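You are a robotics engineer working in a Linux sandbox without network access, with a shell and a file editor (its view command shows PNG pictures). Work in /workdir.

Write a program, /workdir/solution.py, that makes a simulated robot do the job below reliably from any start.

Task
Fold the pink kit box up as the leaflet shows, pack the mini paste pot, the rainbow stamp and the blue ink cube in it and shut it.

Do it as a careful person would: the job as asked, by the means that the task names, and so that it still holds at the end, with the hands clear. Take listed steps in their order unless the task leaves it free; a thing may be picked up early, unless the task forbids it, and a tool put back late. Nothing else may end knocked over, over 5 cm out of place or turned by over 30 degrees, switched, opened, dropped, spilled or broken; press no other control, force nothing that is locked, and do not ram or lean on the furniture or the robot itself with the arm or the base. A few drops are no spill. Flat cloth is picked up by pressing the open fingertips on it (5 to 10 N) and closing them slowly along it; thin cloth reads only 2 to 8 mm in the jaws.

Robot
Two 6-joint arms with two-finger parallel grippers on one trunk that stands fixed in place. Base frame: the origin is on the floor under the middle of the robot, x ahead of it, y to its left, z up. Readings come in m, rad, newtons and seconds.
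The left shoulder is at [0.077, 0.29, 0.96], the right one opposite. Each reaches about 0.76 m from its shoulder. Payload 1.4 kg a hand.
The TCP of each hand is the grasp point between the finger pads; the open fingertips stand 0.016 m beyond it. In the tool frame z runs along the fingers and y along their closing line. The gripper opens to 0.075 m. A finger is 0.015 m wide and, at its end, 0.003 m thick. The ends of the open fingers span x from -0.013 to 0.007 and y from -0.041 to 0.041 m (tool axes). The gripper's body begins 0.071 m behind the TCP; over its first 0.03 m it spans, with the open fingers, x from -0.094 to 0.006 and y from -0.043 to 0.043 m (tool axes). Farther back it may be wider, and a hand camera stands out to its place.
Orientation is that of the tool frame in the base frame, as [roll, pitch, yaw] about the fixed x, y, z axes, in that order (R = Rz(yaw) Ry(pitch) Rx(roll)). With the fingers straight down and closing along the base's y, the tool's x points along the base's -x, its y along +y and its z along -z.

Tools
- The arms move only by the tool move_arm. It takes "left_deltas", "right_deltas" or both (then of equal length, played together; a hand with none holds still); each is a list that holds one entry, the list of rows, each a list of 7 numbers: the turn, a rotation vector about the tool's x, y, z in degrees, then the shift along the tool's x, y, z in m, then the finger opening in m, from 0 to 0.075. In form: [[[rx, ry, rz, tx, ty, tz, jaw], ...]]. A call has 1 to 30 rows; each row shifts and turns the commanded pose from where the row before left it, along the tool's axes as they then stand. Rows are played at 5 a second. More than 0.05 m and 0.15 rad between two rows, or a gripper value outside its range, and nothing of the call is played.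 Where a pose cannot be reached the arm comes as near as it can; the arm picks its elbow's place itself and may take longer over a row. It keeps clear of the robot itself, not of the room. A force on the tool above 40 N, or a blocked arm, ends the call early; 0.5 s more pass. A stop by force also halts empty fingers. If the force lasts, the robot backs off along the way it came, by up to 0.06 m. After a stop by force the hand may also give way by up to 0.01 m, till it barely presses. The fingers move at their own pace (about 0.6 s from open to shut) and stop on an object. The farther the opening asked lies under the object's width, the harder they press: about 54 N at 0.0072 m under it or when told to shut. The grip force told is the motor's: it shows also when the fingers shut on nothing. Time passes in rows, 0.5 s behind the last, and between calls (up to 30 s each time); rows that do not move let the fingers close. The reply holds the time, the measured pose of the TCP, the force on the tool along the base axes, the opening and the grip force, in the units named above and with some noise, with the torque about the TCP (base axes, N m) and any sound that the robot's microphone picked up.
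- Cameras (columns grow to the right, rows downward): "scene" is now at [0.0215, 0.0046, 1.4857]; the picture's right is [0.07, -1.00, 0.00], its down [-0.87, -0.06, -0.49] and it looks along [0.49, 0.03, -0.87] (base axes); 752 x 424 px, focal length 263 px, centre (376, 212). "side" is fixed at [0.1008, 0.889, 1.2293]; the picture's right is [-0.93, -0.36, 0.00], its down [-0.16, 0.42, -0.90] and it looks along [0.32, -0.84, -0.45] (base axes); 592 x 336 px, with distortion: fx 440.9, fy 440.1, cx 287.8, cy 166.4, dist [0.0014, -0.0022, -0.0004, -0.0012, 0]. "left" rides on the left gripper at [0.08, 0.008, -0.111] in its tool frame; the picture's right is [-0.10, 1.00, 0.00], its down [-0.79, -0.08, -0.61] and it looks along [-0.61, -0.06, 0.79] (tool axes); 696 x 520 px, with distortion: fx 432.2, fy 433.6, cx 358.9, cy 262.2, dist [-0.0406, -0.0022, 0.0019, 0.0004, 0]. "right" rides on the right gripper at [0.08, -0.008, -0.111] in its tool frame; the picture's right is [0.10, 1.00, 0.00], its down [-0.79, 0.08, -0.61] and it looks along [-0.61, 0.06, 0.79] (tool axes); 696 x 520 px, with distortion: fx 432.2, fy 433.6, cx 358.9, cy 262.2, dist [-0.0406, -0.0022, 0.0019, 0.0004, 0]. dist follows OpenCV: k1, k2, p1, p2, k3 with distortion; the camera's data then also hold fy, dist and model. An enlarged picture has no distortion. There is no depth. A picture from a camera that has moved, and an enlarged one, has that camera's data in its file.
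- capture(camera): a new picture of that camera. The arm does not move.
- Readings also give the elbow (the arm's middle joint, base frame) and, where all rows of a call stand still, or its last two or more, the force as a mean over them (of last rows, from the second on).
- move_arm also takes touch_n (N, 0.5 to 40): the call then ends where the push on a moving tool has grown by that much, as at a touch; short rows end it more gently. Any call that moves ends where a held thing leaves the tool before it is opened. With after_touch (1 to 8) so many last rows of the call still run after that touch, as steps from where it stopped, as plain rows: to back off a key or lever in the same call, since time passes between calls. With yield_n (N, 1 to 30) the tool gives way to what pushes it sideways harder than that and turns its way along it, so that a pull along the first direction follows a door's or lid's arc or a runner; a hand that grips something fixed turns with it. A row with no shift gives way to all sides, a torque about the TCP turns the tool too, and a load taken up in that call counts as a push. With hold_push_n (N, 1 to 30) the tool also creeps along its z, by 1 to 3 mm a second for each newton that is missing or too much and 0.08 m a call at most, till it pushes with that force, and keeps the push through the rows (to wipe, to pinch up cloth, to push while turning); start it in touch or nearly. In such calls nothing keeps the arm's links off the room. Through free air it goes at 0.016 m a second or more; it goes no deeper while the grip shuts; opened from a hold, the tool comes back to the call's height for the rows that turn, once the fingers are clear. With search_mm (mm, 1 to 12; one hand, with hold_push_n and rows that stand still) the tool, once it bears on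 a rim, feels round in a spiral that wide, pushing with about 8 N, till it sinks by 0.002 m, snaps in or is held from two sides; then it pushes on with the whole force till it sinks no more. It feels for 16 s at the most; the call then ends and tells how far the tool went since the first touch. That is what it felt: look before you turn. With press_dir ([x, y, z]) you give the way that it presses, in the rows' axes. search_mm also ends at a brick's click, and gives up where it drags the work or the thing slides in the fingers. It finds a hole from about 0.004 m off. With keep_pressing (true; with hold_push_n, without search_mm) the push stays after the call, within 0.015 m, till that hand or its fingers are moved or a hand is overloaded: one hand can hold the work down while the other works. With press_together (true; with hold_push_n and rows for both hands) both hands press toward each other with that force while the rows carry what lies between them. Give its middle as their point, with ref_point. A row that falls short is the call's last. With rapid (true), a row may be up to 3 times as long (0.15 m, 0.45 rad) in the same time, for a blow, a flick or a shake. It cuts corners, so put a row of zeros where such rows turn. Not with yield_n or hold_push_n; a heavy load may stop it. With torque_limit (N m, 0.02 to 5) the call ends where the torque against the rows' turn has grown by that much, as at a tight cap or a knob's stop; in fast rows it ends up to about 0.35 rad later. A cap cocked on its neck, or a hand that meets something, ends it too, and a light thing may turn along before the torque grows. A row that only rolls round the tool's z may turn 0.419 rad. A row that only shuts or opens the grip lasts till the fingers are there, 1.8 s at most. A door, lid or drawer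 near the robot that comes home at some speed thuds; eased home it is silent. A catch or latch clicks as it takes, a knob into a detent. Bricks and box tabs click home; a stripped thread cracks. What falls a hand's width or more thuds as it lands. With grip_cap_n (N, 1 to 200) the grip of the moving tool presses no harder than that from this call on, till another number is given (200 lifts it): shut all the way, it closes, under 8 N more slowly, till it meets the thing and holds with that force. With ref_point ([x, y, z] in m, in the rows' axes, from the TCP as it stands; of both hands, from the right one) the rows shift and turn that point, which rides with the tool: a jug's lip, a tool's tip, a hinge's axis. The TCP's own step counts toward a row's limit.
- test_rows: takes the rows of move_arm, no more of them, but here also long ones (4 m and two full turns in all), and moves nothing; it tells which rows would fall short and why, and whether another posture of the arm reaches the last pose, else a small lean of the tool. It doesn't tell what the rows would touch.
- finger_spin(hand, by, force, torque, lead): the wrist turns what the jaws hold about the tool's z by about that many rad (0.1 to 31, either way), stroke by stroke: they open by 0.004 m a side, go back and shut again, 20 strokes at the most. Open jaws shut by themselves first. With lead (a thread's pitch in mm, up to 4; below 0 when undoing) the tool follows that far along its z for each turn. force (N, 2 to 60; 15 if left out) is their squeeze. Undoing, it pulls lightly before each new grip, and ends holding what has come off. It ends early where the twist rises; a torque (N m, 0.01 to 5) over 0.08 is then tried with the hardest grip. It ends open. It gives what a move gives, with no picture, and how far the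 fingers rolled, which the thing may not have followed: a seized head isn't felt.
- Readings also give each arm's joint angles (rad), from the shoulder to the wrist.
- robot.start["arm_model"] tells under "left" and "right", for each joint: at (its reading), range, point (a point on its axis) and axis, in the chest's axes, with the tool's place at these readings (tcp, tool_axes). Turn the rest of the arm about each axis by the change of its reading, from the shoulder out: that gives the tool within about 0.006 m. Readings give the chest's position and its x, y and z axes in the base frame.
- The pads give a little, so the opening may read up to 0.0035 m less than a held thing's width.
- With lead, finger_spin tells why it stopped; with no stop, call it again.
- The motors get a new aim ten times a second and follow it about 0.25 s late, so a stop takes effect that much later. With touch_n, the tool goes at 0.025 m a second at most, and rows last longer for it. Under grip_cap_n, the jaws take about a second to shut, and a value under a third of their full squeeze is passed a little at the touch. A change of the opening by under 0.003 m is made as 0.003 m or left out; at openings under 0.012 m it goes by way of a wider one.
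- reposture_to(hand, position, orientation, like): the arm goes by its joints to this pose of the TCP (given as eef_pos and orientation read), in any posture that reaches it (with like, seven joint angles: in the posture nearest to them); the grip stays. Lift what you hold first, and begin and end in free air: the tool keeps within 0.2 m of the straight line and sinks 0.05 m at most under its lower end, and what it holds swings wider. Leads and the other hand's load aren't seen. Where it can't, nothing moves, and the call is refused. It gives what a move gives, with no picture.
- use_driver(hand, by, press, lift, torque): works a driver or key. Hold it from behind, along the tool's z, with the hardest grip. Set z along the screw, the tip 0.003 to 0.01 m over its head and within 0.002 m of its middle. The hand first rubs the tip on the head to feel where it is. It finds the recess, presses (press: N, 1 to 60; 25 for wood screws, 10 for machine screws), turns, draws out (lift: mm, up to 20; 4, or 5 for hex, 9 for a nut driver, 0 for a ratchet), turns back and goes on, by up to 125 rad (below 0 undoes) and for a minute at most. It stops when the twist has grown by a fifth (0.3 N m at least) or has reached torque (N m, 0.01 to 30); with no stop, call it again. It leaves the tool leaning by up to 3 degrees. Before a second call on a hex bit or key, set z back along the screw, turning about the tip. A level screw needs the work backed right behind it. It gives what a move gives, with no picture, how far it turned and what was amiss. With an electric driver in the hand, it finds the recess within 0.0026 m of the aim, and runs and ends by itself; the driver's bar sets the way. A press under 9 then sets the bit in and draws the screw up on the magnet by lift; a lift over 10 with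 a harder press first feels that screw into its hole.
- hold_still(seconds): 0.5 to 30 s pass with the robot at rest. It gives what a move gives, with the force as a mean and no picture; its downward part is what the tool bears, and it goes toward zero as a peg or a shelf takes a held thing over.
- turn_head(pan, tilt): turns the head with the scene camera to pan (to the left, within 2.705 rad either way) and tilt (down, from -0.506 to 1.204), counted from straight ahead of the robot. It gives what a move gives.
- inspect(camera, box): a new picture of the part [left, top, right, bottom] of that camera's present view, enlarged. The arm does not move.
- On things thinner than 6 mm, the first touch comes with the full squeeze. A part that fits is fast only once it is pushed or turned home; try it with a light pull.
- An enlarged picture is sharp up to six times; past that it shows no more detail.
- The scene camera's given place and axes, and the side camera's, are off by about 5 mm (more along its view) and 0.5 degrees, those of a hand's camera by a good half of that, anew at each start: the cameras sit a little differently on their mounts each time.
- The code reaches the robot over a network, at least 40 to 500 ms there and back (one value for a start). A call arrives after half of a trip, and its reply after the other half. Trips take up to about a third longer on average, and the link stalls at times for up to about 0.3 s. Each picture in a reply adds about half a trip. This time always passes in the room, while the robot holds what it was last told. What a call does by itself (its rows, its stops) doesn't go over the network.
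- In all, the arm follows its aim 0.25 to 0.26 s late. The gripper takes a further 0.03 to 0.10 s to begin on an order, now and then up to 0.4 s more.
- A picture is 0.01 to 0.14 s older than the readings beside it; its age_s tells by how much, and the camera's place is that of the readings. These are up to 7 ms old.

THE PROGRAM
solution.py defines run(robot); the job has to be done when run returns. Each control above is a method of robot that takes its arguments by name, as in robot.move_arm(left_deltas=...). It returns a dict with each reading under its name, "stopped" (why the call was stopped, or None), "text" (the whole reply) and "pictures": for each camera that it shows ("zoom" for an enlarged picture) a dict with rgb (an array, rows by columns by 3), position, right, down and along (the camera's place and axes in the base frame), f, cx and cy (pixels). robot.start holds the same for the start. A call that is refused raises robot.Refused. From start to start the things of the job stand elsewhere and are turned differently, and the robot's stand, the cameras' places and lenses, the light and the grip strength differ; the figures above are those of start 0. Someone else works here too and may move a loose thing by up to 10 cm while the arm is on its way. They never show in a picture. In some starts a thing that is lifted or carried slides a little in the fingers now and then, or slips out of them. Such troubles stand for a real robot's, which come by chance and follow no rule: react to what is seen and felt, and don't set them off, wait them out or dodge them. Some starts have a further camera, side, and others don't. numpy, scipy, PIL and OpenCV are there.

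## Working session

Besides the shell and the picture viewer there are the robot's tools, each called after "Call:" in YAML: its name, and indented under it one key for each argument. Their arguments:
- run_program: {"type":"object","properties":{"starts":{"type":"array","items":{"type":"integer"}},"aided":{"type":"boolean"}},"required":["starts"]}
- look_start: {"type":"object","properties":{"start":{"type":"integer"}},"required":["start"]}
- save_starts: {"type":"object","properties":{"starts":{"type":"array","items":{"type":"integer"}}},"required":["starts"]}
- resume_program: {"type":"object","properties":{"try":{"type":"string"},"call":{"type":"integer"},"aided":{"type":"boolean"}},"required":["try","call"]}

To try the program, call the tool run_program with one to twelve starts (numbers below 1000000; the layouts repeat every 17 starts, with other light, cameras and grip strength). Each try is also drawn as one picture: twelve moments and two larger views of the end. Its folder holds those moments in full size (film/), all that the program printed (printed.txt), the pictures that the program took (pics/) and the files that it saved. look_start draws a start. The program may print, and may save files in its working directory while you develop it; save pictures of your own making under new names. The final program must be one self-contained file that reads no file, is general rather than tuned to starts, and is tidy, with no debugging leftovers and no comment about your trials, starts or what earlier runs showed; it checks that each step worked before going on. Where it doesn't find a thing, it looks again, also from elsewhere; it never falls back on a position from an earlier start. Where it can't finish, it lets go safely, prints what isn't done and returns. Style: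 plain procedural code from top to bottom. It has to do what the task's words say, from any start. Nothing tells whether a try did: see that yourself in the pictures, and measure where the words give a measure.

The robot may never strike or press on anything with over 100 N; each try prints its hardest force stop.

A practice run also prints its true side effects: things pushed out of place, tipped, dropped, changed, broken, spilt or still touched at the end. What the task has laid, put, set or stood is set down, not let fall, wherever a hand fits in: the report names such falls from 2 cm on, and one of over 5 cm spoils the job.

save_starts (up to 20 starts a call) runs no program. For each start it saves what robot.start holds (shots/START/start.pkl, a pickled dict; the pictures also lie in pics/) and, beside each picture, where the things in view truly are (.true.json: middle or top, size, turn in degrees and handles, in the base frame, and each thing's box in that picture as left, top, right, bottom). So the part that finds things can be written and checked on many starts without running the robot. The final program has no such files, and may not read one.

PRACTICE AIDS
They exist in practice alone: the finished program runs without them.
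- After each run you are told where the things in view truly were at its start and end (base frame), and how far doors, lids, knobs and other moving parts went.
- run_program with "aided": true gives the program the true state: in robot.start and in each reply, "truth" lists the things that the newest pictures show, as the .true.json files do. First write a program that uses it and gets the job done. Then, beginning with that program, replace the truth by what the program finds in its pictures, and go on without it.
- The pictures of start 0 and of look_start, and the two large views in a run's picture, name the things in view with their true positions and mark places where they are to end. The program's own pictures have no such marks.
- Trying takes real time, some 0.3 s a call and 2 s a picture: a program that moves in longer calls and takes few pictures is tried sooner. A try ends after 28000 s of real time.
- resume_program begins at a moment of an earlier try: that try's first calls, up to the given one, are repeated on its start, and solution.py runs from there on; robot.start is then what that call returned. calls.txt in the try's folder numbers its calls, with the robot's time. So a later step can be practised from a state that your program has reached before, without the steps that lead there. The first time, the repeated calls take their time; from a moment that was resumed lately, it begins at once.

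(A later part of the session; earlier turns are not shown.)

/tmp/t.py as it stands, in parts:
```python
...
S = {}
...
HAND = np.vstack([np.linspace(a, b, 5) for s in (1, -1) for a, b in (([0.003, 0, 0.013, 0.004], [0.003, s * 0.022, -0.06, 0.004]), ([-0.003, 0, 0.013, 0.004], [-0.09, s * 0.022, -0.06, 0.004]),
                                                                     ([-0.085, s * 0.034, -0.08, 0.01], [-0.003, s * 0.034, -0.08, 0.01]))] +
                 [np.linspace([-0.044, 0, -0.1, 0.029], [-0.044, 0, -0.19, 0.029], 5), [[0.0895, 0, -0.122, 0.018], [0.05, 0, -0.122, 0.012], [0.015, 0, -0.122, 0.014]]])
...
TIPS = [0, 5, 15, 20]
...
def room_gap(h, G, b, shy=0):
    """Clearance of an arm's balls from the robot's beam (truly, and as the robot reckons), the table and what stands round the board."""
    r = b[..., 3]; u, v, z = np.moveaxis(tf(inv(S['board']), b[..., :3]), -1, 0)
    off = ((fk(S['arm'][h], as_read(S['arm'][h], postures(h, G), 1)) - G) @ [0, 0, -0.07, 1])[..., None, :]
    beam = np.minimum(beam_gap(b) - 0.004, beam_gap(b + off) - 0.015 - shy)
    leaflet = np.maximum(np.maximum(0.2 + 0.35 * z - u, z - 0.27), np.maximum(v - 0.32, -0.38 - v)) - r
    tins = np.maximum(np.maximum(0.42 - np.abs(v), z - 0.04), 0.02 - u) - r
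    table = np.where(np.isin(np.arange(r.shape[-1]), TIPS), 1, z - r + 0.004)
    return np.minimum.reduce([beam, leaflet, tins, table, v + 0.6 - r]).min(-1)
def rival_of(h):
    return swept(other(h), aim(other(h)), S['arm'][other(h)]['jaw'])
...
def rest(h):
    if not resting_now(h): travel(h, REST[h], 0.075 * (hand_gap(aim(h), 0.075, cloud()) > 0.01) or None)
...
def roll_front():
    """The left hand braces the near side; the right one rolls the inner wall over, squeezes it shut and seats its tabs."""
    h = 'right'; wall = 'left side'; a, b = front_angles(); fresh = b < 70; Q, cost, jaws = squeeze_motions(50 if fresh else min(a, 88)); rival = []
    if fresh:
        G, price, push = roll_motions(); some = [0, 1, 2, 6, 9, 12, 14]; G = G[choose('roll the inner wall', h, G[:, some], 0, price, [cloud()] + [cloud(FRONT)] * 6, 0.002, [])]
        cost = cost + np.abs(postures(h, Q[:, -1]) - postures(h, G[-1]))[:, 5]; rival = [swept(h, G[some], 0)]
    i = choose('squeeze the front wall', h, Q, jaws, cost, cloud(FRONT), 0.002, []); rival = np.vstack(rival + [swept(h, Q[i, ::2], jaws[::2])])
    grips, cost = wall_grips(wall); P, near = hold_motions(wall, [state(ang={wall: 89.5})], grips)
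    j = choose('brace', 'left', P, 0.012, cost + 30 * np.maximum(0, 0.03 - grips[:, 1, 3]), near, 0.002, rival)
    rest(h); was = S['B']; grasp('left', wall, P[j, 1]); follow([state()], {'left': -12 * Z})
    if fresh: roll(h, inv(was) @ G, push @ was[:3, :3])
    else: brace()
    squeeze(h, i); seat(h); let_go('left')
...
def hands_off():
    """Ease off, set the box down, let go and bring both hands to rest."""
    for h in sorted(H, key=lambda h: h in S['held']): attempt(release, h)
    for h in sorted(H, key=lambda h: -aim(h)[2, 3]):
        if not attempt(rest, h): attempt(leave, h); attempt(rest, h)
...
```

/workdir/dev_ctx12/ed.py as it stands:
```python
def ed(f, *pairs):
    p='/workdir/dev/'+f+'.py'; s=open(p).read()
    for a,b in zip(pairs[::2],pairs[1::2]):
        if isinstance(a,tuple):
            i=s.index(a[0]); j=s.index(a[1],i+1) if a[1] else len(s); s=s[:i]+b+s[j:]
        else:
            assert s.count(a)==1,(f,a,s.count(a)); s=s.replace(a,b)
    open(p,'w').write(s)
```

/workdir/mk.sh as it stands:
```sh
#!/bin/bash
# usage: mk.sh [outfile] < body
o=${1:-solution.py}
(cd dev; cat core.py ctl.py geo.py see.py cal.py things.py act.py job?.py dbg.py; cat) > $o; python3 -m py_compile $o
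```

```bash
cd /workdir; cat dev/job1.py
```

```text
# ---- the sides --------------------------------------------------------------------------
def overhang(y):
    """How far the blank's near edge stands out over the board's rim."""
    return -BOARD[0] - tf(inv(S['board']) @ S['B'], np.stack([0 * y - 0.1332, y, 0 * y], -1))[..., 0]
def slide_blank(way):
    """Draw the blank toward the robot by its far edge."""
    B = S['B']; y, lean, out = grid(np.arange(-0.08, 0.095, 0.015), np.arange(0, 50, 6), [0.005, 0.008, 0.012]); jaw = 0.05
    R = B[:3, :3] @ turns(Y, -lean) @ DOWN; at = [0.004, 0, 0.016]; P = lambda x, z, aside=0: tf(B, np.c_[x + 0 * y, y + aside, z + 0 * y])
    G = np.stack([poses(R, P(0.1332 + out, 0.035), at), poses(R, P(0.1332 + out, 0), at), poses(R, P(0.1352 - way, 0), at)], 1)
    inside = np.minimum(on_board(P(0.1332 + out, 0, -jaw / 2)), on_board(P(0.1332 + out, 0, jaw / 2)))
    cost = lean / 30 + 15 * np.abs(y - 0.04) + 150 * (0.012 - out) + np.where(inside < 0.002, np.inf, 0)
    (i, score), h = min([(best(h, G, jaw, cost, cloud(PANELS), rival=[]), h) for h in H], key=lambda plan: plan[0][1])
    if score == np.inf: raise Trouble('no hand reaches the far edge of the blank')
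    G = G[i]; note('slide', h, way, y[i], lean[i], out[i]); rest(other(h)); travel(h, G[0], jaw); G = look_again('floor', h, 0.006) @ G; B = S['B']
    line(**{h: moved(G[1], 0.005 * Z)}); settle(h); line(**{h: [G[1]] * 3}, push={h: -4 * Z}); push = B[:3, :3] @ [-3, 0, -4]; goal = G[2]
    for _ in range(3):
        line(**{h: goal}, step=0.004, push={h: push}); short = (tf(here(h), at) - tf(G[2], at)) @ B[:3, 0]
        if short < 0.004: break
        goal = moved(goal, -min(short, 0.012) * B[:3, 0])
    line(**{h: [moved(here(h), 0.004 * Z)] * 2}); line(**{h: moved(aim(h), 0.04 * Z)}, step=0.02); S['B'] = moved(B, -way * B[:3, 0])
LIFT_JAW = 0.04
def lift_plan():
    """How the inner face of the right hand's outer finger can raise the near side by its overhanging edge: score, poses, lean, and the left hand's poses."""
    B = S['B']; y, lean, slant, flip = grid(np.arange(-0.06, 0.061, 0.02), [11, 16, 21], np.arange(-36, 37, 12), [0, 180])
    R = B[:3, :3] @ turns(Y, -lean) @ turns(X, slant) @ turns(Z, 90 + flip) @ DOWN; at = np.c_[0 * y + 0.001, -np.sign(R[:, :, 1] @ B[:3, 0]) * LIFT_JAW / 2, 0 * y + 0.0095]
    t = np.radians((90 - lean)[:, None] * np.linspace(0, 1, 13)); x = -0.081 - 0.0525 * np.c_[np.full((len(y), 2), 1.15), np.cos(t)]; z = np.c_[0 * y + 0.04, 0 * y, 0.0525 * np.sin(t)] + 0.0005
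    G = poses(R[:, None], tf(B, np.stack([x, y[:, None] + 0 * x, z], -1)), at[:, None])
    cost = (21 - lean) / 15 + np.abs(slant) / 30 + 10 * np.abs(y) + np.where(overhang(y) < 0.009, np.inf, 60 * np.maximum(0, 0.015 - overhang(y)))
    score, _, i, P = with_pin(['right'], G[:, [0, 1, 8, 14]], LIFT_JAW, cost, cloud(PANELS)); note('lift', score)
    return score, G[i], lean[i], P
def lift_near_side(G, lean, P):
    """The left hand holds the floor down; the right one presses on the near side's edge, lifts it by friction and takes it."""
    h = 'right'; travel(h, G[0], LIFT_JAW); travel('left', P[0], 0); G = look_again('floor', h, 0.006) @ G; B = S['B']; pin('left', P[1], 18)
    line(right=moved(G[1], 0.008 * Z)); settle(h); line(right=G[1], step=0.003)
    t = np.radians(np.linspace(0, 90 - lean, 13)); inward = np.minimum(7.5, 4.5 * np.tan(np.maximum(0, np.radians(68 - lean) - t))); round_ = np.minimum(2.8, 10 * t)
    F = np.c_[inward * np.cos(t) + round_ * np.sin(t), 0 * t, round_ * np.cos(t) - inward * np.sin(t)] @ B[:3, :3].T
    line(right=G[2], step=0.002, push={h: F[0] / 3}); press(h, F[0], 3); line(right=list(G[3:]), step=0.02, push={h: F[1:]}); rep(h, 'up')
    S['ang']['left side'] = 90 - lean; deep = backed(G[-1], -0.02); line(right=deep, step=0.004, push={h: F[-1] / 2 + 2 * deep[:3, 2]}); rep(h, 'deep')
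    across = np.sign(G[0, :3, 1] @ B[:3, 0]) * G[0, :3, 1]
    line(right=moved(deep, across * (0.001 - LIFT_JAW / 2)), step=0.0041, jaws={h: [0.032, 0.024, 0.016, 0, 0]}, push={h: F[-1] / 2})
    grip(h, 0, 200); took(h, 'left side'); rep(h, 'shut'); unpin('left'); rest('left')
def capture_motions(name, gain):
    """Motions in which open jaws come over a side's edge, steeper than it by `gain` degrees, and bend it up as they shut."""
    grips, along, slant = pinches(name, np.arange(-0.06, 0.061, 0.015), [0.04], np.arange(-50, 51, 10)); end = S['ang'][name] + gain
    edge = np.r_[np.array(PANELS[name][2]) * 0.1332, CARD / 2]; jaws = np.linspace(0.027 * np.tan(np.radians(gain)), 0, 6)
    E = tf(S['B'] @ fold(name, end - np.degrees(np.arctan(jaws / 0.027))), edge); F = S['B'] @ fold(name, end); G = moved((F @ grips)[:, None], E - E[-1] + F[:3, 2] * jaws[:, None] / 2)
    return np.concatenate([backed(G[:, :1], 0.045), G], 1), grips, np.abs(slant) / 35 + 10 * np.abs(along), jaws
def capture_plan(name, hands, gains, states):
    """The best way to take a side and bring it through the states: score, hand, gain, poses and openings."""
    found = (np.inf,); near = [cloud([name, 'floor'])] * 3 + [cloud([name], *s) for s in states]; F = panel_path(name, states)
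    for gain in gains:
        G, grips, cost, jaws = capture_motions(name, gain); P = np.concatenate([G[:, [0, 1, -1]], F @ grips[:, None]], 1); cost = cost + gain / 12
        for h in hands:
            if gain / 12 > found[0]: break
            i, score = best(h, P, np.r_[[jaws[0] + 0.016] * 2, np.full(1 + len(F), 0.004)], cost, near, 0.002, None if len(hands) == 1 else [], 30)
            if score < found[0]: found = (score, h, gain, G[i], jaws)
    return found
def capture(name, h, gain, G, jaws):
    travel(h, G[0], np.clip(jaws[0] + 0.016, 0.03, 0.075)); G = look_again(name, h, 0.01) @ G
    line(**{h: backed(G[1], 0.03)}); settle(h, 0.0015); line(**{h: G[1]}, step=0.006); settle(h, 0.002); rep(h, 'over')
    if gain > 5: line(**{h: list(G[1:])}, step=1, jaws={h: np.where(jaws < 0.012, 0, jaws)})
    grip(h, 0, 200); S['ang'][name] += gain; took(h, name); rep(h, 'captured')
def tip_blank():
    """The right hand presses the overhanging edge down, so that the blank tips up and the left one can take the far side."""
    B = S['B']; out = overhang(np.array([-0.08, 0.08])).max(); deg = np.degrees(np.arcsin(0.008 / max(out, 0.012))) - 2; pivot = -BOARD[0] * X
    up = S['board'] @ poses(turns(Y, -deg), pivot, pivot) @ inv(S['board']) @ B; R, lean = stances(25); skip = ['left side', 'left front ear', 'left back ear']
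    y, k = grid(np.arange(-0.07, 0.071, 0.02), range(len(R))); k = k.astype(int); P = np.c_[0 * y - 0.1285, y, 0 * y + CARD]
    G = poses(R[k, None], np.stack([tf(B, P) + 0.04 * Z, tf(B, P), tf(up, P), tf(B, P) + 0.03 * Z, tf(B, P) + [0.02, -0.15, 0.06]], 1) + 0.0035 * Z, BALL)
    G = G[choose('tip the blank up', 'right', G, 0, lean[k] / 20 + 200 * (out - overhang(y)) + 8 * np.abs(y + 0.03), [cloud(skip)] * 2 + [cloud(skip, up)] * 3)]
    travel('right', G[0], 0); look_again('floor', 'right', 0.004); line(right=moved(G[1], 0.006 * Z)); settle('right')
    line(right=[G[1], G[2]], step=0.002, push={'right': -3 * Z}); press('right', -6 * Z, 3); S['B'] = up; rep('right', 'tipped'); look('left')
    score, *plan = capture_plan('right side', ['left'], range(36, 69, 4), [state(ang={'right side': 75})]); note('capture', score, *plan[:2])
    if score == np.inf: raise Trouble('the left hand finds no way to take the far side')
    capture('right side', *plan); press('right'); line(right=list(G[3:])); rest('right')
    follow([s for s in [state(B, {'right side': deg}) for deg in range(76, 130, 8)] if can_follow('left', [s])][:1] or [state()])
def first_side():
    """Slide the blank over the board's rim or, once it is there, get hold of one side: the near one by its edge, or else the far one by tipping it up."""
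    score, *plan = lift_plan(); B = S['B']; way = 0.016 - overhang(np.array(-0.04))
    if score < 7: return lift_near_side(*plan)
    S['B'] = moved(B, -way * S['board'][:3, 0]); hopeless = way < 0.004 or lift_plan()[0] > 6; S['B'] = B
    if hopeless: way = 0.018 - overhang(np.array([-0.08, 0.08])).max()
    if hopeless and way < 0.003: tip_blank()
    else: slide_blank(way)
def footprint(boxes, names=PANELS):
    return np.vstack([tf(B, DOTS[n]) for B in boxes for n in names])[::2, :2]
def placement():
    """Where the box is best folded: before the robot, on the board, and clear of what stands about."""
    x, y, yaw = grid(np.arange(0.35, 0.46, 0.01), np.arange(-0.04, 0.2, 0.01), np.arange(18, 37, 3)); B = poses(turns(Z, yaw), np.c_[x, y, 0 * x + S['board'][2, 3]])
    inside = on_board(tf(B, [[0.081, 0.02, 0], [-0.081, 0.02, 0], [0, -0.0845, 0], [0, 0.0845, 0]])).min(1)
    u, v, _ = tf(inv(S['board']) @ B, [[0.1222, 0.276, 0], [0.0615, 0.3422, 0], [0.1332, -0.14, 0], [0.1332, 0.14, 0], [-0.0615, 0.3422, 0]]).T
    P = tf(inv(B), [M[:3, 3] for M in S['things'].values()]); crowded = (nearest(P[..., :2], footprint([np.eye(4)])) < 0.041).sum(1)
    cost = 0.5 * crowded + ((x - 0.385) / 0.025) ** 2 + ((y - 0.05) / 0.04) ** 2 + ((yaw - 24) / 6) ** 2 + np.where((inside < 0.012) | (u.max(0) > 0.19) | (v.max(0) > 0.42), np.inf, 0)
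    return B[cost.argmin()]
def carry(wall, B):
    """Take the box by a wall and set it down at B."""
    way = lambda: [state(C, {wall: max(S['ang'][wall], 75)}) for C in (moved(S['B'], 0.008 * Z), moved(B, 0.008 * Z), B)]
    for h in list(S['held']):
        if not can_follow(h, way()): bend(h, wall); rest(h); look(*H)
    h = hold(wall, way()); follow(way()); rep(h, 'placed')
def bend(h, name):
    """Turn the held side as far as the arm allows, bring it back to where it will stay, and let go."""
    for deg in range(144, 85, -6):
        if can_follow(h, [state(ang={name: a}) for a in (80, (80 + deg) / 2, deg)]): break
    note('bend', deg); follow([state(ang={name: deg})], {h: -5 * Z}); rep(h, 'bent'); dwell(8 if deg > 130 else 2)
    follow([state(ang={name: max(62, 0.56 * deg)})], {h: -2 * Z}); let_go(h); S['ang'][name] = 0.56 * deg
def fold_side(name):
    """Take a side and turn it as far past upright as an arm can."""
    for end in (140, 125, 110):
        score, *plan = capture_plan(name, H, range(0, 49, 6), [state(ang={name: a}) for a in (90, (90 + end) / 2, end)])
        if score < 10: break
    else: raise Trouble('no hand finds a way to fold the ' + name)
    note('side', name, end, score, *plan[:2]); rest(other(plan[0])); capture(name, *plan); bend(plan[0], name); rest(plan[0])
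def raised(name, deg, wall=None):
    """The state in which a panel lies where it is and the rest of the box is turned up about its crease; a held side stays upright."""
    ang = {**S['ang'], name: deg}; B = panel(name) @ inv(frames(np.eye(4), ang)[name])
    if wall: ang[wall] = 75 - 0.8 * deg
    return moved(B, max(0, S['board'][2, 3] - tf(B, DOTS['floor'])[:, 2].min()) * Z), ang
def prefold(name, wall):
    """Give the flat side its first bend: one hand holds it down while the other lifts the rest of the box by the other side."""
    way = lambda most: [raised(name, a, wall) for a in np.linspace(S['ang'][name], most, 7)]
    def plan(hands, grips, cost):
        for most in (68, 60, 52, 44):
            G, near = hold_motions(wall, way(most)[2::2], grips); score, h, i, P = with_pin(hands, G, 0.012, cost, near, way(most)[2::2], name)
            if score < 7: break
        return score + (68 - most) / 6, h, G[i, 1], P, most
    (h, (_, held)), = S['held'].items(); score, _, G, P, most = plan([h], held[None], np.zeros(1))
    if score > 8: bend(h, wall); rest(h); look(*H); score, h, G, P, most = plan(H, *wall_grips(wall))
    if score == np.inf: raise Trouble('the hands find no way to lift the ' + name)
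    g = other(h); kept = 0.52 * most; note('prefold', name, h, wall, score, most); rest(g); was = S['B']
    if h not in S['held']: grasp(h, wall, G)
    travel(g, P[0], 0); look_again(name, g); states = way(most); took(h, wall); unsure(name.replace('side', 'lid wing'))
    pin(g, moved(P[1], (S['B'] @ inv(was) @ P[1] - P[1])[:3, 3] * [1, 1, 0])); follow(states); rep(h, 'raised'); dwell(2)
    follow([s for s in states[-2::-1] if s[1][name] > kept] + [raised(name, kept, wall)]); unpin(g); rest(g)
    follow([(B, {**ang, name: kept}) for B, ang in states[::-1] if ang[name] < kept]); rep(h, 'down')
def cleared(way):
    """Whether nothing stands in the way of the box, through these poses and later as a tray; else one thing is set aside."""
    zone = np.vstack([footprint([between(A, B, t) for A, B in zip(way, way[1:]) for t in np.linspace(0, 1, 4)], below('back wall') + ['floor'] if S['locked'] else PANELS),
                      footprint([tray_at(5), tray_at(25)], below('back wall') + ['floor'])])
    for name in SIZES:
        if in_way(name, zone) and not (S['locked'] and packed(name)): set_aside(name, zone); return False
    return True
def start_sides():
    """Get hold of one side, carry the blank to its place by it, and give the other side its first bend."""
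    flat, up = sorted(SIDES, key=S['ang'].get); place = S['place'] = placement(); down = S['ang'][up] < 25
    if not cleared([S['B'], moved(S['B'], -down * max(0, 0.02 - overhang(np.array(-0.04))) * S['board'][:3, 0]), place]): return
    if down: first_side()
    elif S['ang'][up] < 58: return fold_side(up)
    if down and not S['held']: return
    flat, up = sorted(SIDES, key=S['ang'].get); carry(up, place); prefold(flat, up)
    for h in list(S['held']): bend(h, up)
# ---- the ears ---------------------------------------------------------------------------------
def sweep_motions(ear, end):
    """Motions in which shut fingers come down beside an ear of an upright side and push it round to `end`, low down so that the side stays put."""
    at, out, axis = crease(ear); deg = np.linspace(S['ang'][ear], end, 10); states = [state(ang={ear: a}) for a in deg]; F = panel_path(ear, states); n = F[:, :3, 2]; upward = axis * np.sign(F[0, 2, :3] @ axis)
    R, lean = stances(43, 8); r, k = grid([0.033, 0.041], range(len(R))); k = k.astype(int); R, lean = R[k, None], lean[k]
    face = np.swapaxes(tf(F, at + r[:, None] * out), 0, 1); rise = F[:, :3, :3] @ upward; face += rise * ((S['B'][2, 3] + 0.016 - face[..., 2]) / rise[:, 2])[..., None]
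    x, y, z = (np.einsum('nsi,si->ns', R[..., i] + 0 * n, n) for i in range(3))
    shank = np.maximum(0.005 * x, -0.04 * x) + 0.009 * np.abs(y) - 0.034 * z; ball = face - np.maximum(0.005, shank)[..., None] * n; start = ball[:, :1] - 0.012 * n[0]
    G = poses(R, np.concatenate([start - 0.065 * R[..., 2], start, ball], 1), BALL); high = np.maximum(0, shank - 0.002)
    cost = lean / 40 + 50 * (0.041 - r) + 30 * high.max(1) + 200 * high[:, -2:].mean(1)
    return G, cost, n * np.minimum(1.2, (deg - deg[0]) / 25)[:, None], states
def fold_ear(ear, end):
    """Push an ear well past its place and keep it there a while, as the other hand holds the box by its floor or its front wall."""
    G, cost, push, states = sweep_motions(ear, end); some = [0, 1, 5, 8, 11]; P = None; near = [cloud()] * 2 + [cloud([ear], *states[j - 2]) for j in some[2:]]
    if S['held']: h = 'left'; i, score = best(h, G[:, some], 0, cost, near, 0.002)
    else: score, h, i, P = with_pin(H, G[:, some], 0, cost, near, states[-1:], backing=PANELS[ear][0])
    if score == np.inf: raise Trouble('the hands find no way to fold the ' + ear)
    g = other(h); note('sweep', ear, h, score, cost[i]); was = S['B']
    if P is not None: rest(g)
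    travel(h, G[i, 0], 0)
    if P is not None: travel(g, P[0], 0)
    look_again(PANELS[ear][0], h); G, _, push, states = sweep_motions(ear, end); G = G[i]; unsure(PANELS[ear][0])
    if P is not None: pin(g, moved(P[1], (S['B'] @ inv(was) @ P[1] - P[1])[:3, 3] * [1, 1, 0]))
    line(**{h: G[1]}); settle(h, 0.0015); line(**{h: list(G[2:])}, step=1, push={h: push}); rep(h, 'end'); bear(h, push[-1], unit(push[-1])); rep(h, 'borne'); dwell(5)
    back = [j for j in range(8, -1, -1) if states[j + 1][1][ear] > 0.56 * end - 8]
    line(**{h: list(G[2:][back])}, step=1, push={h: push[back] * np.linspace(0.7, 0, len(back))[:, None]})
    S['ang'][ear] = 0.56 * end; line(**{h: backed(aim(h), 0.06)}, step=0.015)
    if P is not None: unpin(g)
    rest(h)
def refold(ear):
    hold('front wall', [state()], ['right']); follow([state()], {'right': -8 * Z}); fold_ear(ear, 166); follow([state()])
```

```bash
cd /workdir/dev; python3 - <<'E'
from ed import ed
ed('geo', "    table = np.where(np.isin(np.arange(r.shape[-1]), TIPS), 1, z - r + 0.004)\n    return np.minimum.reduce([beam, leaflet, tins, table, v + 0.6 - r]).min(-1)",
"""    table = np.where(np.isin(np.arange(r.shape[-1]), TIPS), 1, z - r + 0.004)
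    shoulder = np.hypot(np.linalg.norm(b[..., :2] - S['arm'][h]['point'][0, :2], axis=-1), np.maximum(0, b[..., 2] - 1.02)) - r - 0.058 - shy
    return np.minimum(np.minimum.reduce([beam, leaflet, tins, table, v + 0.6 - r]).min(-1), shoulder[..., :len(HAND)].min(-1))""",
"from the robot's beam (truly, and as the robot reckons), the table", "from the robot's beam (truly, and as the robot reckons), its shoulder, the table")
ed('job5', "            rest(h); was = S['B']", "            hands_off(); was = S['B']")
E
cd ..; ./mk.sh /tmp/t.py < /tmp/b.txt; OMP_NUM_THREADS=1 python3 /tmp/t.py; cat dev/job2.py dev/job3.py dev/job4.py
```

```text
[-0.0094]
[[-0.24 -0.46  2.34  0.71  0.96  0.68]
 [-0.7  -0.09  2.01  1.31  1.23 -1.85]]
# ---- the loose things --------------------------------------------------------------------
def thing_grips(name):
    """Grips from above in a thing's own frame, how far askew each may be set on, their cost, the width between the fingers and the opening."""
    turn, lean, askew = grid(np.arange(0, 360, 15 if name == POT else 90), np.r_[-53, -50, np.arange(-48, 49, 6), 50, 53], [0] if name == POT else [-20, -10, 0, 10, 20])
    width = np.where(turn % 180, *SIZES[name][:2]); height = 0.013 + max(0, S['board'][2, 3] - S['things'][name][2, 3]); R = turns(Z, turn) @ turns(Y, lean) @ DOWN
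    G = poses(R, height * Z - 0.012 * R[:, :, 2] * [1, 1, 0] * (np.abs(lean)[:, None] > 45), [-0.001, 0, 0.008])
    return G, poses(turns(Z, askew), 0 * G[:, :3, 3]), np.abs(lean) / 20 + np.abs(askew) / 12 + 50 * (width - 0.035), width, width + 0.024 + 0.0004 * np.abs(askew)
def shift_plan(name, spots, cost):
    """The best way to pick a thing up and set it on one of the spots: score, hand, poses for both ends, width and opening, and its new place."""
    grips, askew, price, width, jaw = thing_grips(name); near = cloud([name]); G = level(S['things'][name], 0.012 * Z) @ askew @ grips; found = (np.inf,)
    G = np.stack([moved(backed(G, 0.02), 0.07 * Z), backed(G, 0.045), G], 1)
    for h in H:
        ok = np.flatnonzero(room(h, G).min(1) > 0.07); ok = ok[np.argsort(price[ok])[:80]]; scores = price[ok] + np.array([best(h, G[i:i + 1], jaw[i], 0, near, 0.002, [])[1] for i in ok])
        for first, i in sorted(zip(scores, ok))[:14]:
            if first >= found[0]: break
            P = spots @ grips[i]; P = np.stack([moved(P, 0.085 * Z), P], 1); j, score = best(h, P, width[i] + 0.014, cost, near, 0.004, [], 20)
            if first + score < found[0]: found = (first + score, h, G[i], P[j], width[i], min(0.075, jaw[i]), spots[j])
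    return found
def check_grip(h, name, least, most=1):
    if not least < gap(h) < most: S['missing'].add(name); raise Trouble('the %s is not in the grip' % name)
def set_down(h, above, G):
    width = gap(h); line(**{h: moved(G, 0.008 * Z)}, step=0.015); settle(h, 0.002); line(**{h: moved(G, -0.002 * Z)}, step=0.004); rep(h, 'put')
    grip(h, width + 0.014, 200); line(**{h: above}, step=0.015)
def shift_thing(name, spots, cost, worst=np.inf):
    """Pick a thing up and set it on one of the spots; says whether there was a good enough way to."""
    for _ in range(4):
        score, *plan = shift_plan(name, spots, cost); was = S['things'][name]
        if score >= worst: return False
        h, G, P, width, jaw, spot = plan; note('move', name, h, score, np.degrees(np.arccos(-G[2, 2, 2])), spot[:2, 3].round(2))
        rest(other(h)); travel(h, G[1], jaw); look_again(name, h, 1); G = level(S['things'][name], 0.012 * Z) @ inv(level(was, 0.012 * Z)) @ G
        if (np.array(apart(was, S['things'][name])) < [0.008, 15]).all(): break
    else: raise Trouble('the %s does not stay where it was seen' % name)
    line(**{h: backed(G[2], 0.028)}); settle(h, 0.0015); line(**{h: G[2]}, step=0.007); settle(h, 0.002); grip(h, 0, 15); rep(h, 'grip'); check_grip(h, name, width - 0.007, width + 0.012)
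    line(**{h: G[0]}, step=0.015); check_grip(h, name, 0.012); was = S['things'].pop(name); arrived = attempt(travel, h, P[0]); S['things'][name] = spot if arrived else was; check_grip(h, name, 0.012)
    if arrived: set_down(h, *P)
    else: travel(h, G[0]); set_down(h, G[0], G[2])
    return True
def in_way(name, zone):
    return nearest(S['things'][name][:2, 3], zone) < 0.04
def others(name):
    return [M[:2, 3] for n, M in S['things'].items() if n != name]
def set_aside(name, zone):
    """Move a thing to a handy place on the board, away from the points `zone`."""
    spots = resting(*grid(np.arange(-0.135, 0.136, 0.015), np.arange(-0.375, 0.1, 0.015), np.arange(0, 360, 30))); P = spots[:, :2, 3]
    free, away = nearest(P, zone), nearest(P, others(name)); k = (free > 0.05) & (away > 0.06); far = nearest(P, [S['arm'][h]['point'][0, :2] for h in H])
    if not shift_thing(name, spots[k], 25 * np.maximum(0, [0.09 - free, 0.09 - away, far - 0.42]).sum(0)[k]): raise Trouble('no hand finds a way to move the ' + name)
def packed(name):
    return name not in S['missing'] and np.abs(tf(inv(S['B']), S['things'][name][:3, 3]))[:2].max() < 0.07
def pack():
    """Put the next thing into the tray, or first bring it nearer if no hand can do that in one go."""
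    name = next(name for name in SIZES if not packed(name))
    x, y, yaw = grid([-0.033, 0.033], [-0.028, 0.036], np.arange(0, 360, 15)); spots = S['B'] @ poses(turns(Z, yaw), np.c_[x, y, 0 * x + CARD])
    k = nearest(spots[:, :2, 3], others(name)) > 0.052
    if not shift_thing(name, spots[k], np.abs((yaw[k] + 45) % 90 - 45) / 60, 4.5): set_aside(name, cloud(SIZES)[:-1, :2])
def find_missing():
    """Go over the board with the hand cameras until all things have been seen."""
    for u, v in ((-0.09, -0.24), (-0.09, -0.35), (0.09, -0.35), (0.09, -0.24), (0, -0.08), (0, 0.1), (0, 0.3)):
        h = 'right' if v < 0 else 'left'
        if S['missing']: rest(other(h)); attempt(view, h, tf(S['board'], [u, v, 0]))
    if S['missing']: raise Trouble('the %s is nowhere to be seen' % ' and the '.join(S['missing']))
# ---- the front wall -----------------------------------------------------------------------
def on_face(name, ang, r):
    """The point of a panel's outer face that lies r from the middle of its crease, in the box's frame."""
    at, out, _ = crease(name)
    return tf(frames(np.eye(4), {**S['ang'], **ang})[name], at + r * out - CARD / 2 * Z)
def leaning(point, lean):
    """A tool that stands on a point and leans toward the box's front, with its fingers shutting across the front wall."""
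    return poses(turns(X, lean) @ DOWN, point)
def variants(P):
    """The motion P shifted along the wall, slanted and turned about, with the cost of each."""
    along, slant, flip = grid([-0.04, -0.02, 0, 0.02], np.arange(-30, 31, 10), [0, 180])
    G = moved(np.array(P) @ poses(turns(Y, slant) @ turns(Z, flip), np.zeros((len(flip), 3)), [0.001, 0, 0.015])[:, None], along[:, None, None] * X)
    return S['B'] @ G, 15 * np.abs(along) + np.abs(slant) / 20
def rolled(a, b):
    """The angles of the front wall's three panels when it stands at a and the inner wall is turned against it by b."""
    top = min(0.85 * b, 97)
    return {'front wall': a, 'wall top': top, 'inner wall': b - top}
def front_angles():
    return S['ang']['front wall'], S['ang']['wall top'] + S['ang']['inner wall']
def roll_motions():
    """Shut fingers push the front wall up and roll the inner wall over it."""
    a, b = front_angles(); steps = [(t, b) for t in np.linspace(a, 72, 4)] + [(90, t) for t in np.linspace(b, 150, 9)]
    P = [leaning(on_face('inner wall', rolled(a, b), 0.02), np.interp(b, [20, 150], [55, 12])) for a, b in steps]; P = [moved(P[0], [0, -0.045, 0.04]), moved(P[0], [0, -0.045, -0.003])] + P
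    b = np.radians([0, 0] + [b for _, b in steps]); push = np.c_[0 * b, np.cos(b), -np.sin(b)] * np.interp(range(len(b)), [2, 3, 6, 8], [0, 1.2, 1.2, 8])[:, None]
    return *variants(P), push @ S['B'][:3, :3].T
def squeeze_motions(a):
    """One finger pushes the front wall up; the other then draws the inner wall down against it."""
    P = [leaning(on_face('front wall', rolled(t, 0), 0.03), np.interp(t, [a, 90], [max(38, 92 - a), 38])) @ poses(np.eye(3), 0.035 * Y) for t in np.linspace(a, 90, 4)]; jaws = [0.07] * 6
    P = [backed(moved(P[0], -0.008 * Y), 0.06), moved(P[0], -0.008 * Y)] + P
    for b, r, low in ((80, 0.033, 0.03), (95, 0.033, 0.028), (110, 0.033, 0.026), (125, 0.034, 0.024), (140, 0.034, 0.022), (155, 0.035, 0.02), (168, 0.035, 0.018)):
        inner, outer = on_face('inner wall', rolled(90, b), r), on_face('front wall', rolled(90, b), low); span = inner - outer
        P.append(leaning((inner + outer) / 2, np.degrees(np.arctan2(span[2], span[1])))); jaws.append(np.linalg.norm(span))
    return *variants(P), np.array(jaws)
def roll_front():
    """The left hand braces the near side; the right one rolls the inner wall over, squeezes it shut and seats its tabs."""
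    h = 'right'; wall = 'left side'; a, b = front_angles(); fresh = b < 70; Q, cost, jaws = squeeze_motions(50 if fresh else min(a, 88)); rival = []
    if fresh:
        G, price, push = roll_motions(); some = [0, 1, 2, 6, 9, 12, 14]; G = G[choose('roll the inner wall', h, G[:, some], 0, price, [cloud()] + [cloud(FRONT)] * 6, 0.002, [])]
        cost = cost + np.abs(postures(h, Q[:, -1]) - postures(h, G[-1]))[:, 5]; rival = [swept(h, G[some], 0)]
    i = choose('squeeze the front wall', h, Q, jaws, cost, cloud(FRONT), 0.002, []); rival = np.vstack(rival + [swept(h, Q[i, ::2], jaws[::2])])
    grips, cost = wall_grips(wall); P, near = hold_motions(wall, [state(ang={wall: 89.5})], grips)
    j = choose('brace', 'left', P, 0.012, cost + 30 * np.maximum(0, 0.03 - grips[:, 1, 3]), near, 0.002, rival)
    rest(h); was = S['B']; grasp('left', wall, P[j, 1]); follow([state()], {'left': -12 * Z})
    if fresh: roll(h, inv(was) @ G, push @ was[:3, :3])
    else: brace()
    squeeze(h, i); seat(h); let_go('left')
def brace():
    follow([state(ang={'left side': 89.5})], {'left': -12 * Z}); rep('left', 'braced')
def roll(h, G, push):
    """Roll the inner wall over by the motion G, with these pushes (both in the box's frame)."""
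    travel(h, S['B'] @ G[0], 0); look_again('floor', h, 0.008); G, push = S['B'] @ G, push @ S['B'][:3, :3].T
    line(right=G[1]); settle(h, 0.002); line(right=list(G[2:6]), step=1, push={h: push[2:6]}); rep(h, 'up'); brace()
    for k in range(6, len(G), 3): line(right=list(G[k:k + 3]), step=1, turn=20, push={h: push[k:k + 3]})
    bear(h, push[-1], unit(push[-1])); rep(h, 'borne'); dwell(2)
    line(right=list(G[-2:-6:-1]), step=1, turn=20, push={h: push[-2:-6:-1] * [[0.6], [0.4], [0.2], [0]]}); line(right=moved(G[-5], 0.05 * Z), step=0.015); rep(h, 'off')
    S['ang'].update({**rolled(50, 85), 'right side': max(84, S['ang']['right side'])})
def squeeze(h, i):
    """Straddle the rolled front wall, push it upright and draw the inner wall down against it."""
    plan = lambda: squeeze_motions(min(S['ang']['front wall'], 88)); Q, _, jaws = plan(); travel(h, Q[i, 0], jaws[0]); look_again('floor', h, 0.008)
    if front_angles()[1] < 60: raise Trouble('the inner wall has not rolled over')
    Q = plan()[0][i]; line(right=Q[1]); settle(h, 0.002); rep(h, 'at'); inward = S['B'][:3, 1]
    line(right=list(Q[2:6]), step=1, turn=20, push={h: np.outer([0, 2, 3, 4], inward)}); rep(h, 'up')
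    for k in range(6, len(Q)): line(right=Q[k], step=0.006, jaws={h: jaws[k]}, push={h: 3 * inward - np.interp(k, [6, 9, 12], [1, 4, 1]) * Z})
    rep(h, 'squeezed'); S['ang'].update(dict.fromkeys(FRONT + SIDES, 90)); unsure(*FRONT, *SIDES); mark('squeezed')
def seat(h):
    """Squeeze the doubled wall shut and draw its inner half down with a light grip; if the tabs do not click, press on its top."""
    S['heard'] = ''; grip(h, 0, 200); dwell(1); rep(h, 'shut'); took(h, 'front wall'); press(h)
    grip(h, 0, 12); dwell(1); press(h, -12 * Z, 3); A = aim(h); press(h, -22 * Z, 3); dwell(1); rep(h, 'down')
    press(h, rows=3); grip(h, 0.02, 200); rep(h, 'open'); del S['held'][h]
    top = poses(A[:3, :3], tf(A, TIP) + (S['B'][2, 3] + 0.054 - tf(A, TIP)[2]) * Z + 0.001 * S['B'][:3, 1], TIP); line(right=moved(top, 0.012 * Z), step=0.015)
    for force in (18, 28):
        if 'click' in S['heard']: break
        grip(h, 0); settle(h, 0.001); line(right=top, step=0.004); press(h, -force * Z, 4); dwell(1); rep(h, 'pressed'); press(h, rows=3); line(right=moved(top, 0.012 * Z))
    line(right=moved(top, 0.04 * Z), step=0.015); S['locked'] = 'click' in S['heard']
def raise_front():
    """Give the flat front wall its first bend by tipping the box onto it, then roll it."""
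    if S['ang']['front wall'] < 15:
        way = lambda: [raised('front wall', a) for a in np.linspace(S['ang']['front wall'], 48, 7)]
        h = hold('left side', way()[3::3], H, -0.03); states = way(); follow(states, {h: -4 * Z}); rep(h, 'raised'); dwell(2)
        follow([(B, {**ang, 'front wall': max(24, ang['front wall'])}) for B, ang in states[-2::-1]]); rep(h, 'down'); hands_off(); look(*H)
    roll_front()
# ---- the lid ---------------------------------------------------------------------------------
def tray_at(yaw, pitch=0):
    """The tray's pose while the lid is worked on: on the board before the robot, or tipped onto its front edge."""
    p = np.array([0.38, 0.03, 0]); p += S['board'][:3, 0] * max(0, -0.095 - tf(inv(S['board']), p)[0]); B = poses(turns(Z, yaw) @ turns(X, pitch), p)
    return moved(B, (S['board'][2, 3] + 0.003 * (pitch > 0) - tf(B, DOTS['floor'] - CARD / 2 * Z)[:, 2].min()) * Z)
# the pinch (along the crease, from it, slant, which way round); the way and the end (tray's yaw, back wall, lid, the panel itself); seconds to wait
TWISTS = {'right lid wing': ((-0.062, 0.038, 90, 1), [(25, 87, 0, 20), (25, 65, 15, 90), (28, 47, 28, 166)], (27, 28, 12, 93), 8),
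          'left lid wing': ((0.059, 0.039, -78, 0), [(25, 48, 14, 75), (25, 53, 14, 166)], (25, 26, 8, 93), 8),
          'flap': ((0.007, 0.029, 30, 1), [(15, 30, 8, 70), (5, 25, 8, 115)], (5, 22, 8, 60), 2)}
def twist(name):
    """The right hand tips the tray so that the left one can pinch a wing or the flap, and turn it well past its place."""
    (along, depth, slant, flip), way, kept, seconds = TWISTS[name]; now = dict(S['ang']); pinch = pinches(name, [along], [depth], [slant])[0][flip]
    at = lambda yaw, back, lid, deg: state(tray_at(yaw), {'back wall': back, 'lid': lid, name: deg})
    way = [at(*w) for w in way if w[3] > now[name] or w[3] == 20]; pitch = np.clip((15 if now[name] > 60 else 29) + 0.3 * (22 - now['back wall']), 10, 35)
    lift = lambda: [state(B) for B in (moved(S['B'], 0.004 * Z), moved(tray_at(25), 0.004 * Z), tray_at(25, pitch))]
    hold('front wall', lift() + way[-1:], ['right']); rest('left'); follow(lift()); unsure('back wall', 'lid'); look('left'); rep('right', 'shown')
    grasp('left', name, panel(name) @ pinch, 0.04); unsure('flap')
    if now[name] > 60: way = way[-1:]
    elif now['back wall'] < 10: way = [at(25, 35, 0, S['ang'][name])] + way
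    follow(way); rep('left', 'turned'); dwell(seconds); follow([at(*kept)]); del S['held']['left']; grip('left', 0.02); line(left=backed(aim('left'), 0.045))
    S['ang'].update({'back wall': 22, 'lid': 7})
def poke_motions(states, depth):
    """Motions in which shut fingers, at a steady lean, stay against the lid's outer face `depth` from its crease; their cost, and the way they push."""
    at, out, axis = crease('lid'); F = panel_path('lid', states); n = F[:, :3, 2]; R, lean = stances(61); s, k = grid([-0.02, 0, 0.02], range(len(R))); k = k.astype(int); R, lean = R[k], lean[k]
    P = tf(F, (at + depth[:, None] * out + s[:, None, None] * axis)[:, :, None])[:, :, 0]; facing = R[:, :, 2] @ n.T; off = 0.0043 + 0.03 * np.maximum(0, 0.3 - facing)
    cost = lean / 60 + 8 * np.abs(s) + 3 * np.maximum(0, 0.7 - facing[:, -1]) + 6 * np.maximum(0, -0.1 - facing[:, 0]) + 2 * np.abs(R[:, :, 0] @ S['B'][:3, 1])
    return poses(R[:, None], P - off[..., None] * n, BALL), cost, n
def tuck_motions():
    """Motions in which the side of a shut finger takes the flap's tip round without slipping, and then stands on the front wall."""
    states = [state(ang={'flap': t}) for t in np.linspace(S['ang']['flap'], 106, 6)]; tip = tf(panel_path('flap', states), [0, 0.3422, CARD / 2]); B = S['B']
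    lean, slant, flip = grid([14, 20], [-20, -10, 0, 10, 20], [0, 180]); R = B[:3, :3] @ turns(X, lean) @ turns(Y, slant) @ turns(Z, flip) @ DOWN
    G = poses(R[:, None], tip[None], np.c_[0 * lean + 0.001, 0.0045 * np.sign(R[:, :, 1] @ B[:3, 1]), 0 * lean + 0.003][:, None]); end = poses(R, tf(B, [0, -0.0765, 0.0605]), BALL)
    G = np.concatenate([moved(G[:, :1], 0.02 * Z - 0.025 * B[:3, 1]), moved(G[:, :1], -0.012 * B[:3, 1]), G, end[:, None]], 1)
    return G, np.abs(slant) / 20 + lean / 40, [cloud()] * 2 + [cloud(['flap'], *s) for s in states + states[-1:]]
def shut_lid():
    """The left fingertip brings the lid up and over, the right one guides the flap in, and the left one presses the lid home."""
    at = lambda back, lid: state(ang={'back wall': back, 'lid': lid}); b, l = S['ang']['back wall'], S['ang']['lid']; was = S['B']
    states = [at(b + (90 - b) * t, l + (24 - l) * t) for t in np.linspace(0, 1, 7)] + [at(90, t) for t in (30, 36, 42, 48, 55, 62, 67, 72, 76, 80, 85, 90)]
    G, cost, n = poke_motions(states, np.interp(range(len(states)), [6, 12], [0.142, 0.115])); some = [0, 3, 6, 10, 12, 18]; start = backed(moved(G[:, :1], -0.012 * n[0]), 0.05)
    i = choose('shut the lid', 'left', np.concatenate([start, G[:, some]], 1), 0, cost, [cloud()] + [cloud(['lid'], *states[j]) for j in some], 0.001, []); G, start = G[i], start[i, 0]
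    grips, cost = wall_grips('front wall'); P, near = hold_motions('front wall', states[6:7], grips)
    P = P[choose('hold the tray', 'right', P, 0.012, cost, near, 0.002, swept('left', G[some[:3]], 0)), 1]
    grasp('right', 'front wall', P); follow([state()], {'right': -10 * Z}); travel('left', start, 0); look_again('lid', 'left'); D = S['B'] @ inv(was); G = D @ G
    line(left=backed(D @ start, -0.05))
    for a, b in ((0, 4), (4, 7)): line(left=list(G[a:b]), step=0.012, push={'left': n[b - 1]})
    S['ang'].update({'back wall': 90, 'lid': 24}); rep('left', 'rise'); let_go('right'); rest('right')
    for a, b, push in ((7, 9, 1.5), (9, 11, 1.5), (11, 13, 0.8)):
        line(left=list(G[a:b]), step=0.008, push={'left': push * n[b]}); rep('left', 'fall')
        if np.linalg.norm(miss('left')) > 0.012: raise Trouble('the lid jams')
    S['ang']['lid'] = 62; was = S['B']; look('right'); Q, cost, near = tuck_motions(); i = choose('tuck the flap in', 'right', Q, 0, cost, near, 0.001)
    travel('right', Q[i, 0], 0); look_again('flap', 'right'); Q = tuck_motions()[0][i]; G = S['B'] @ inv(was) @ G; y = S['B'][:3, 1]; line(right=Q[1]); settle('right', 0.0015)
    for k, push in ((2, 0.5), (4, 1.5), (6, 2.5)): line(right=list(Q[k:k + 2]), step=0.004, push={'right': push * y}); rep('right', 'flap')
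    line(left=list(G[13:15]), right=[between(Q[7], Q[8], 0.5), Q[8]], step=0.004, push={'right': 2.5 * y, 'left': -2 * Z}); rep('right', 'end'); bear('right', 2.5 * y, y)
    line(left=list(G[15:17]), step=0.003, push={'left': -4 * Z}); rep('left', 'in'); line(right=moved(aim('right'), 0.01 * Z - 0.03 * y), step=0.005)
    line(left=list(G[17:]), step=0.003, push={'left': -5 * Z}); press('left', -12 * Z, 3); rep('left', 'pressed'); dwell(3)
    press('left'); line(left=moved(G[-1], 0.05 * Z), step=0.005); S['ang'].update({'lid': 92, 'flap': 88})
```

```bash
cd /workdir; ls data | wc -l; du -sh data state runs; rm -f data/h*_*.pkl; rm -f data/log_h*.txt; ./mk.sh < dev/fresh.txt
```

```text
841
989M	data
106M	state
1.2G	runs
```

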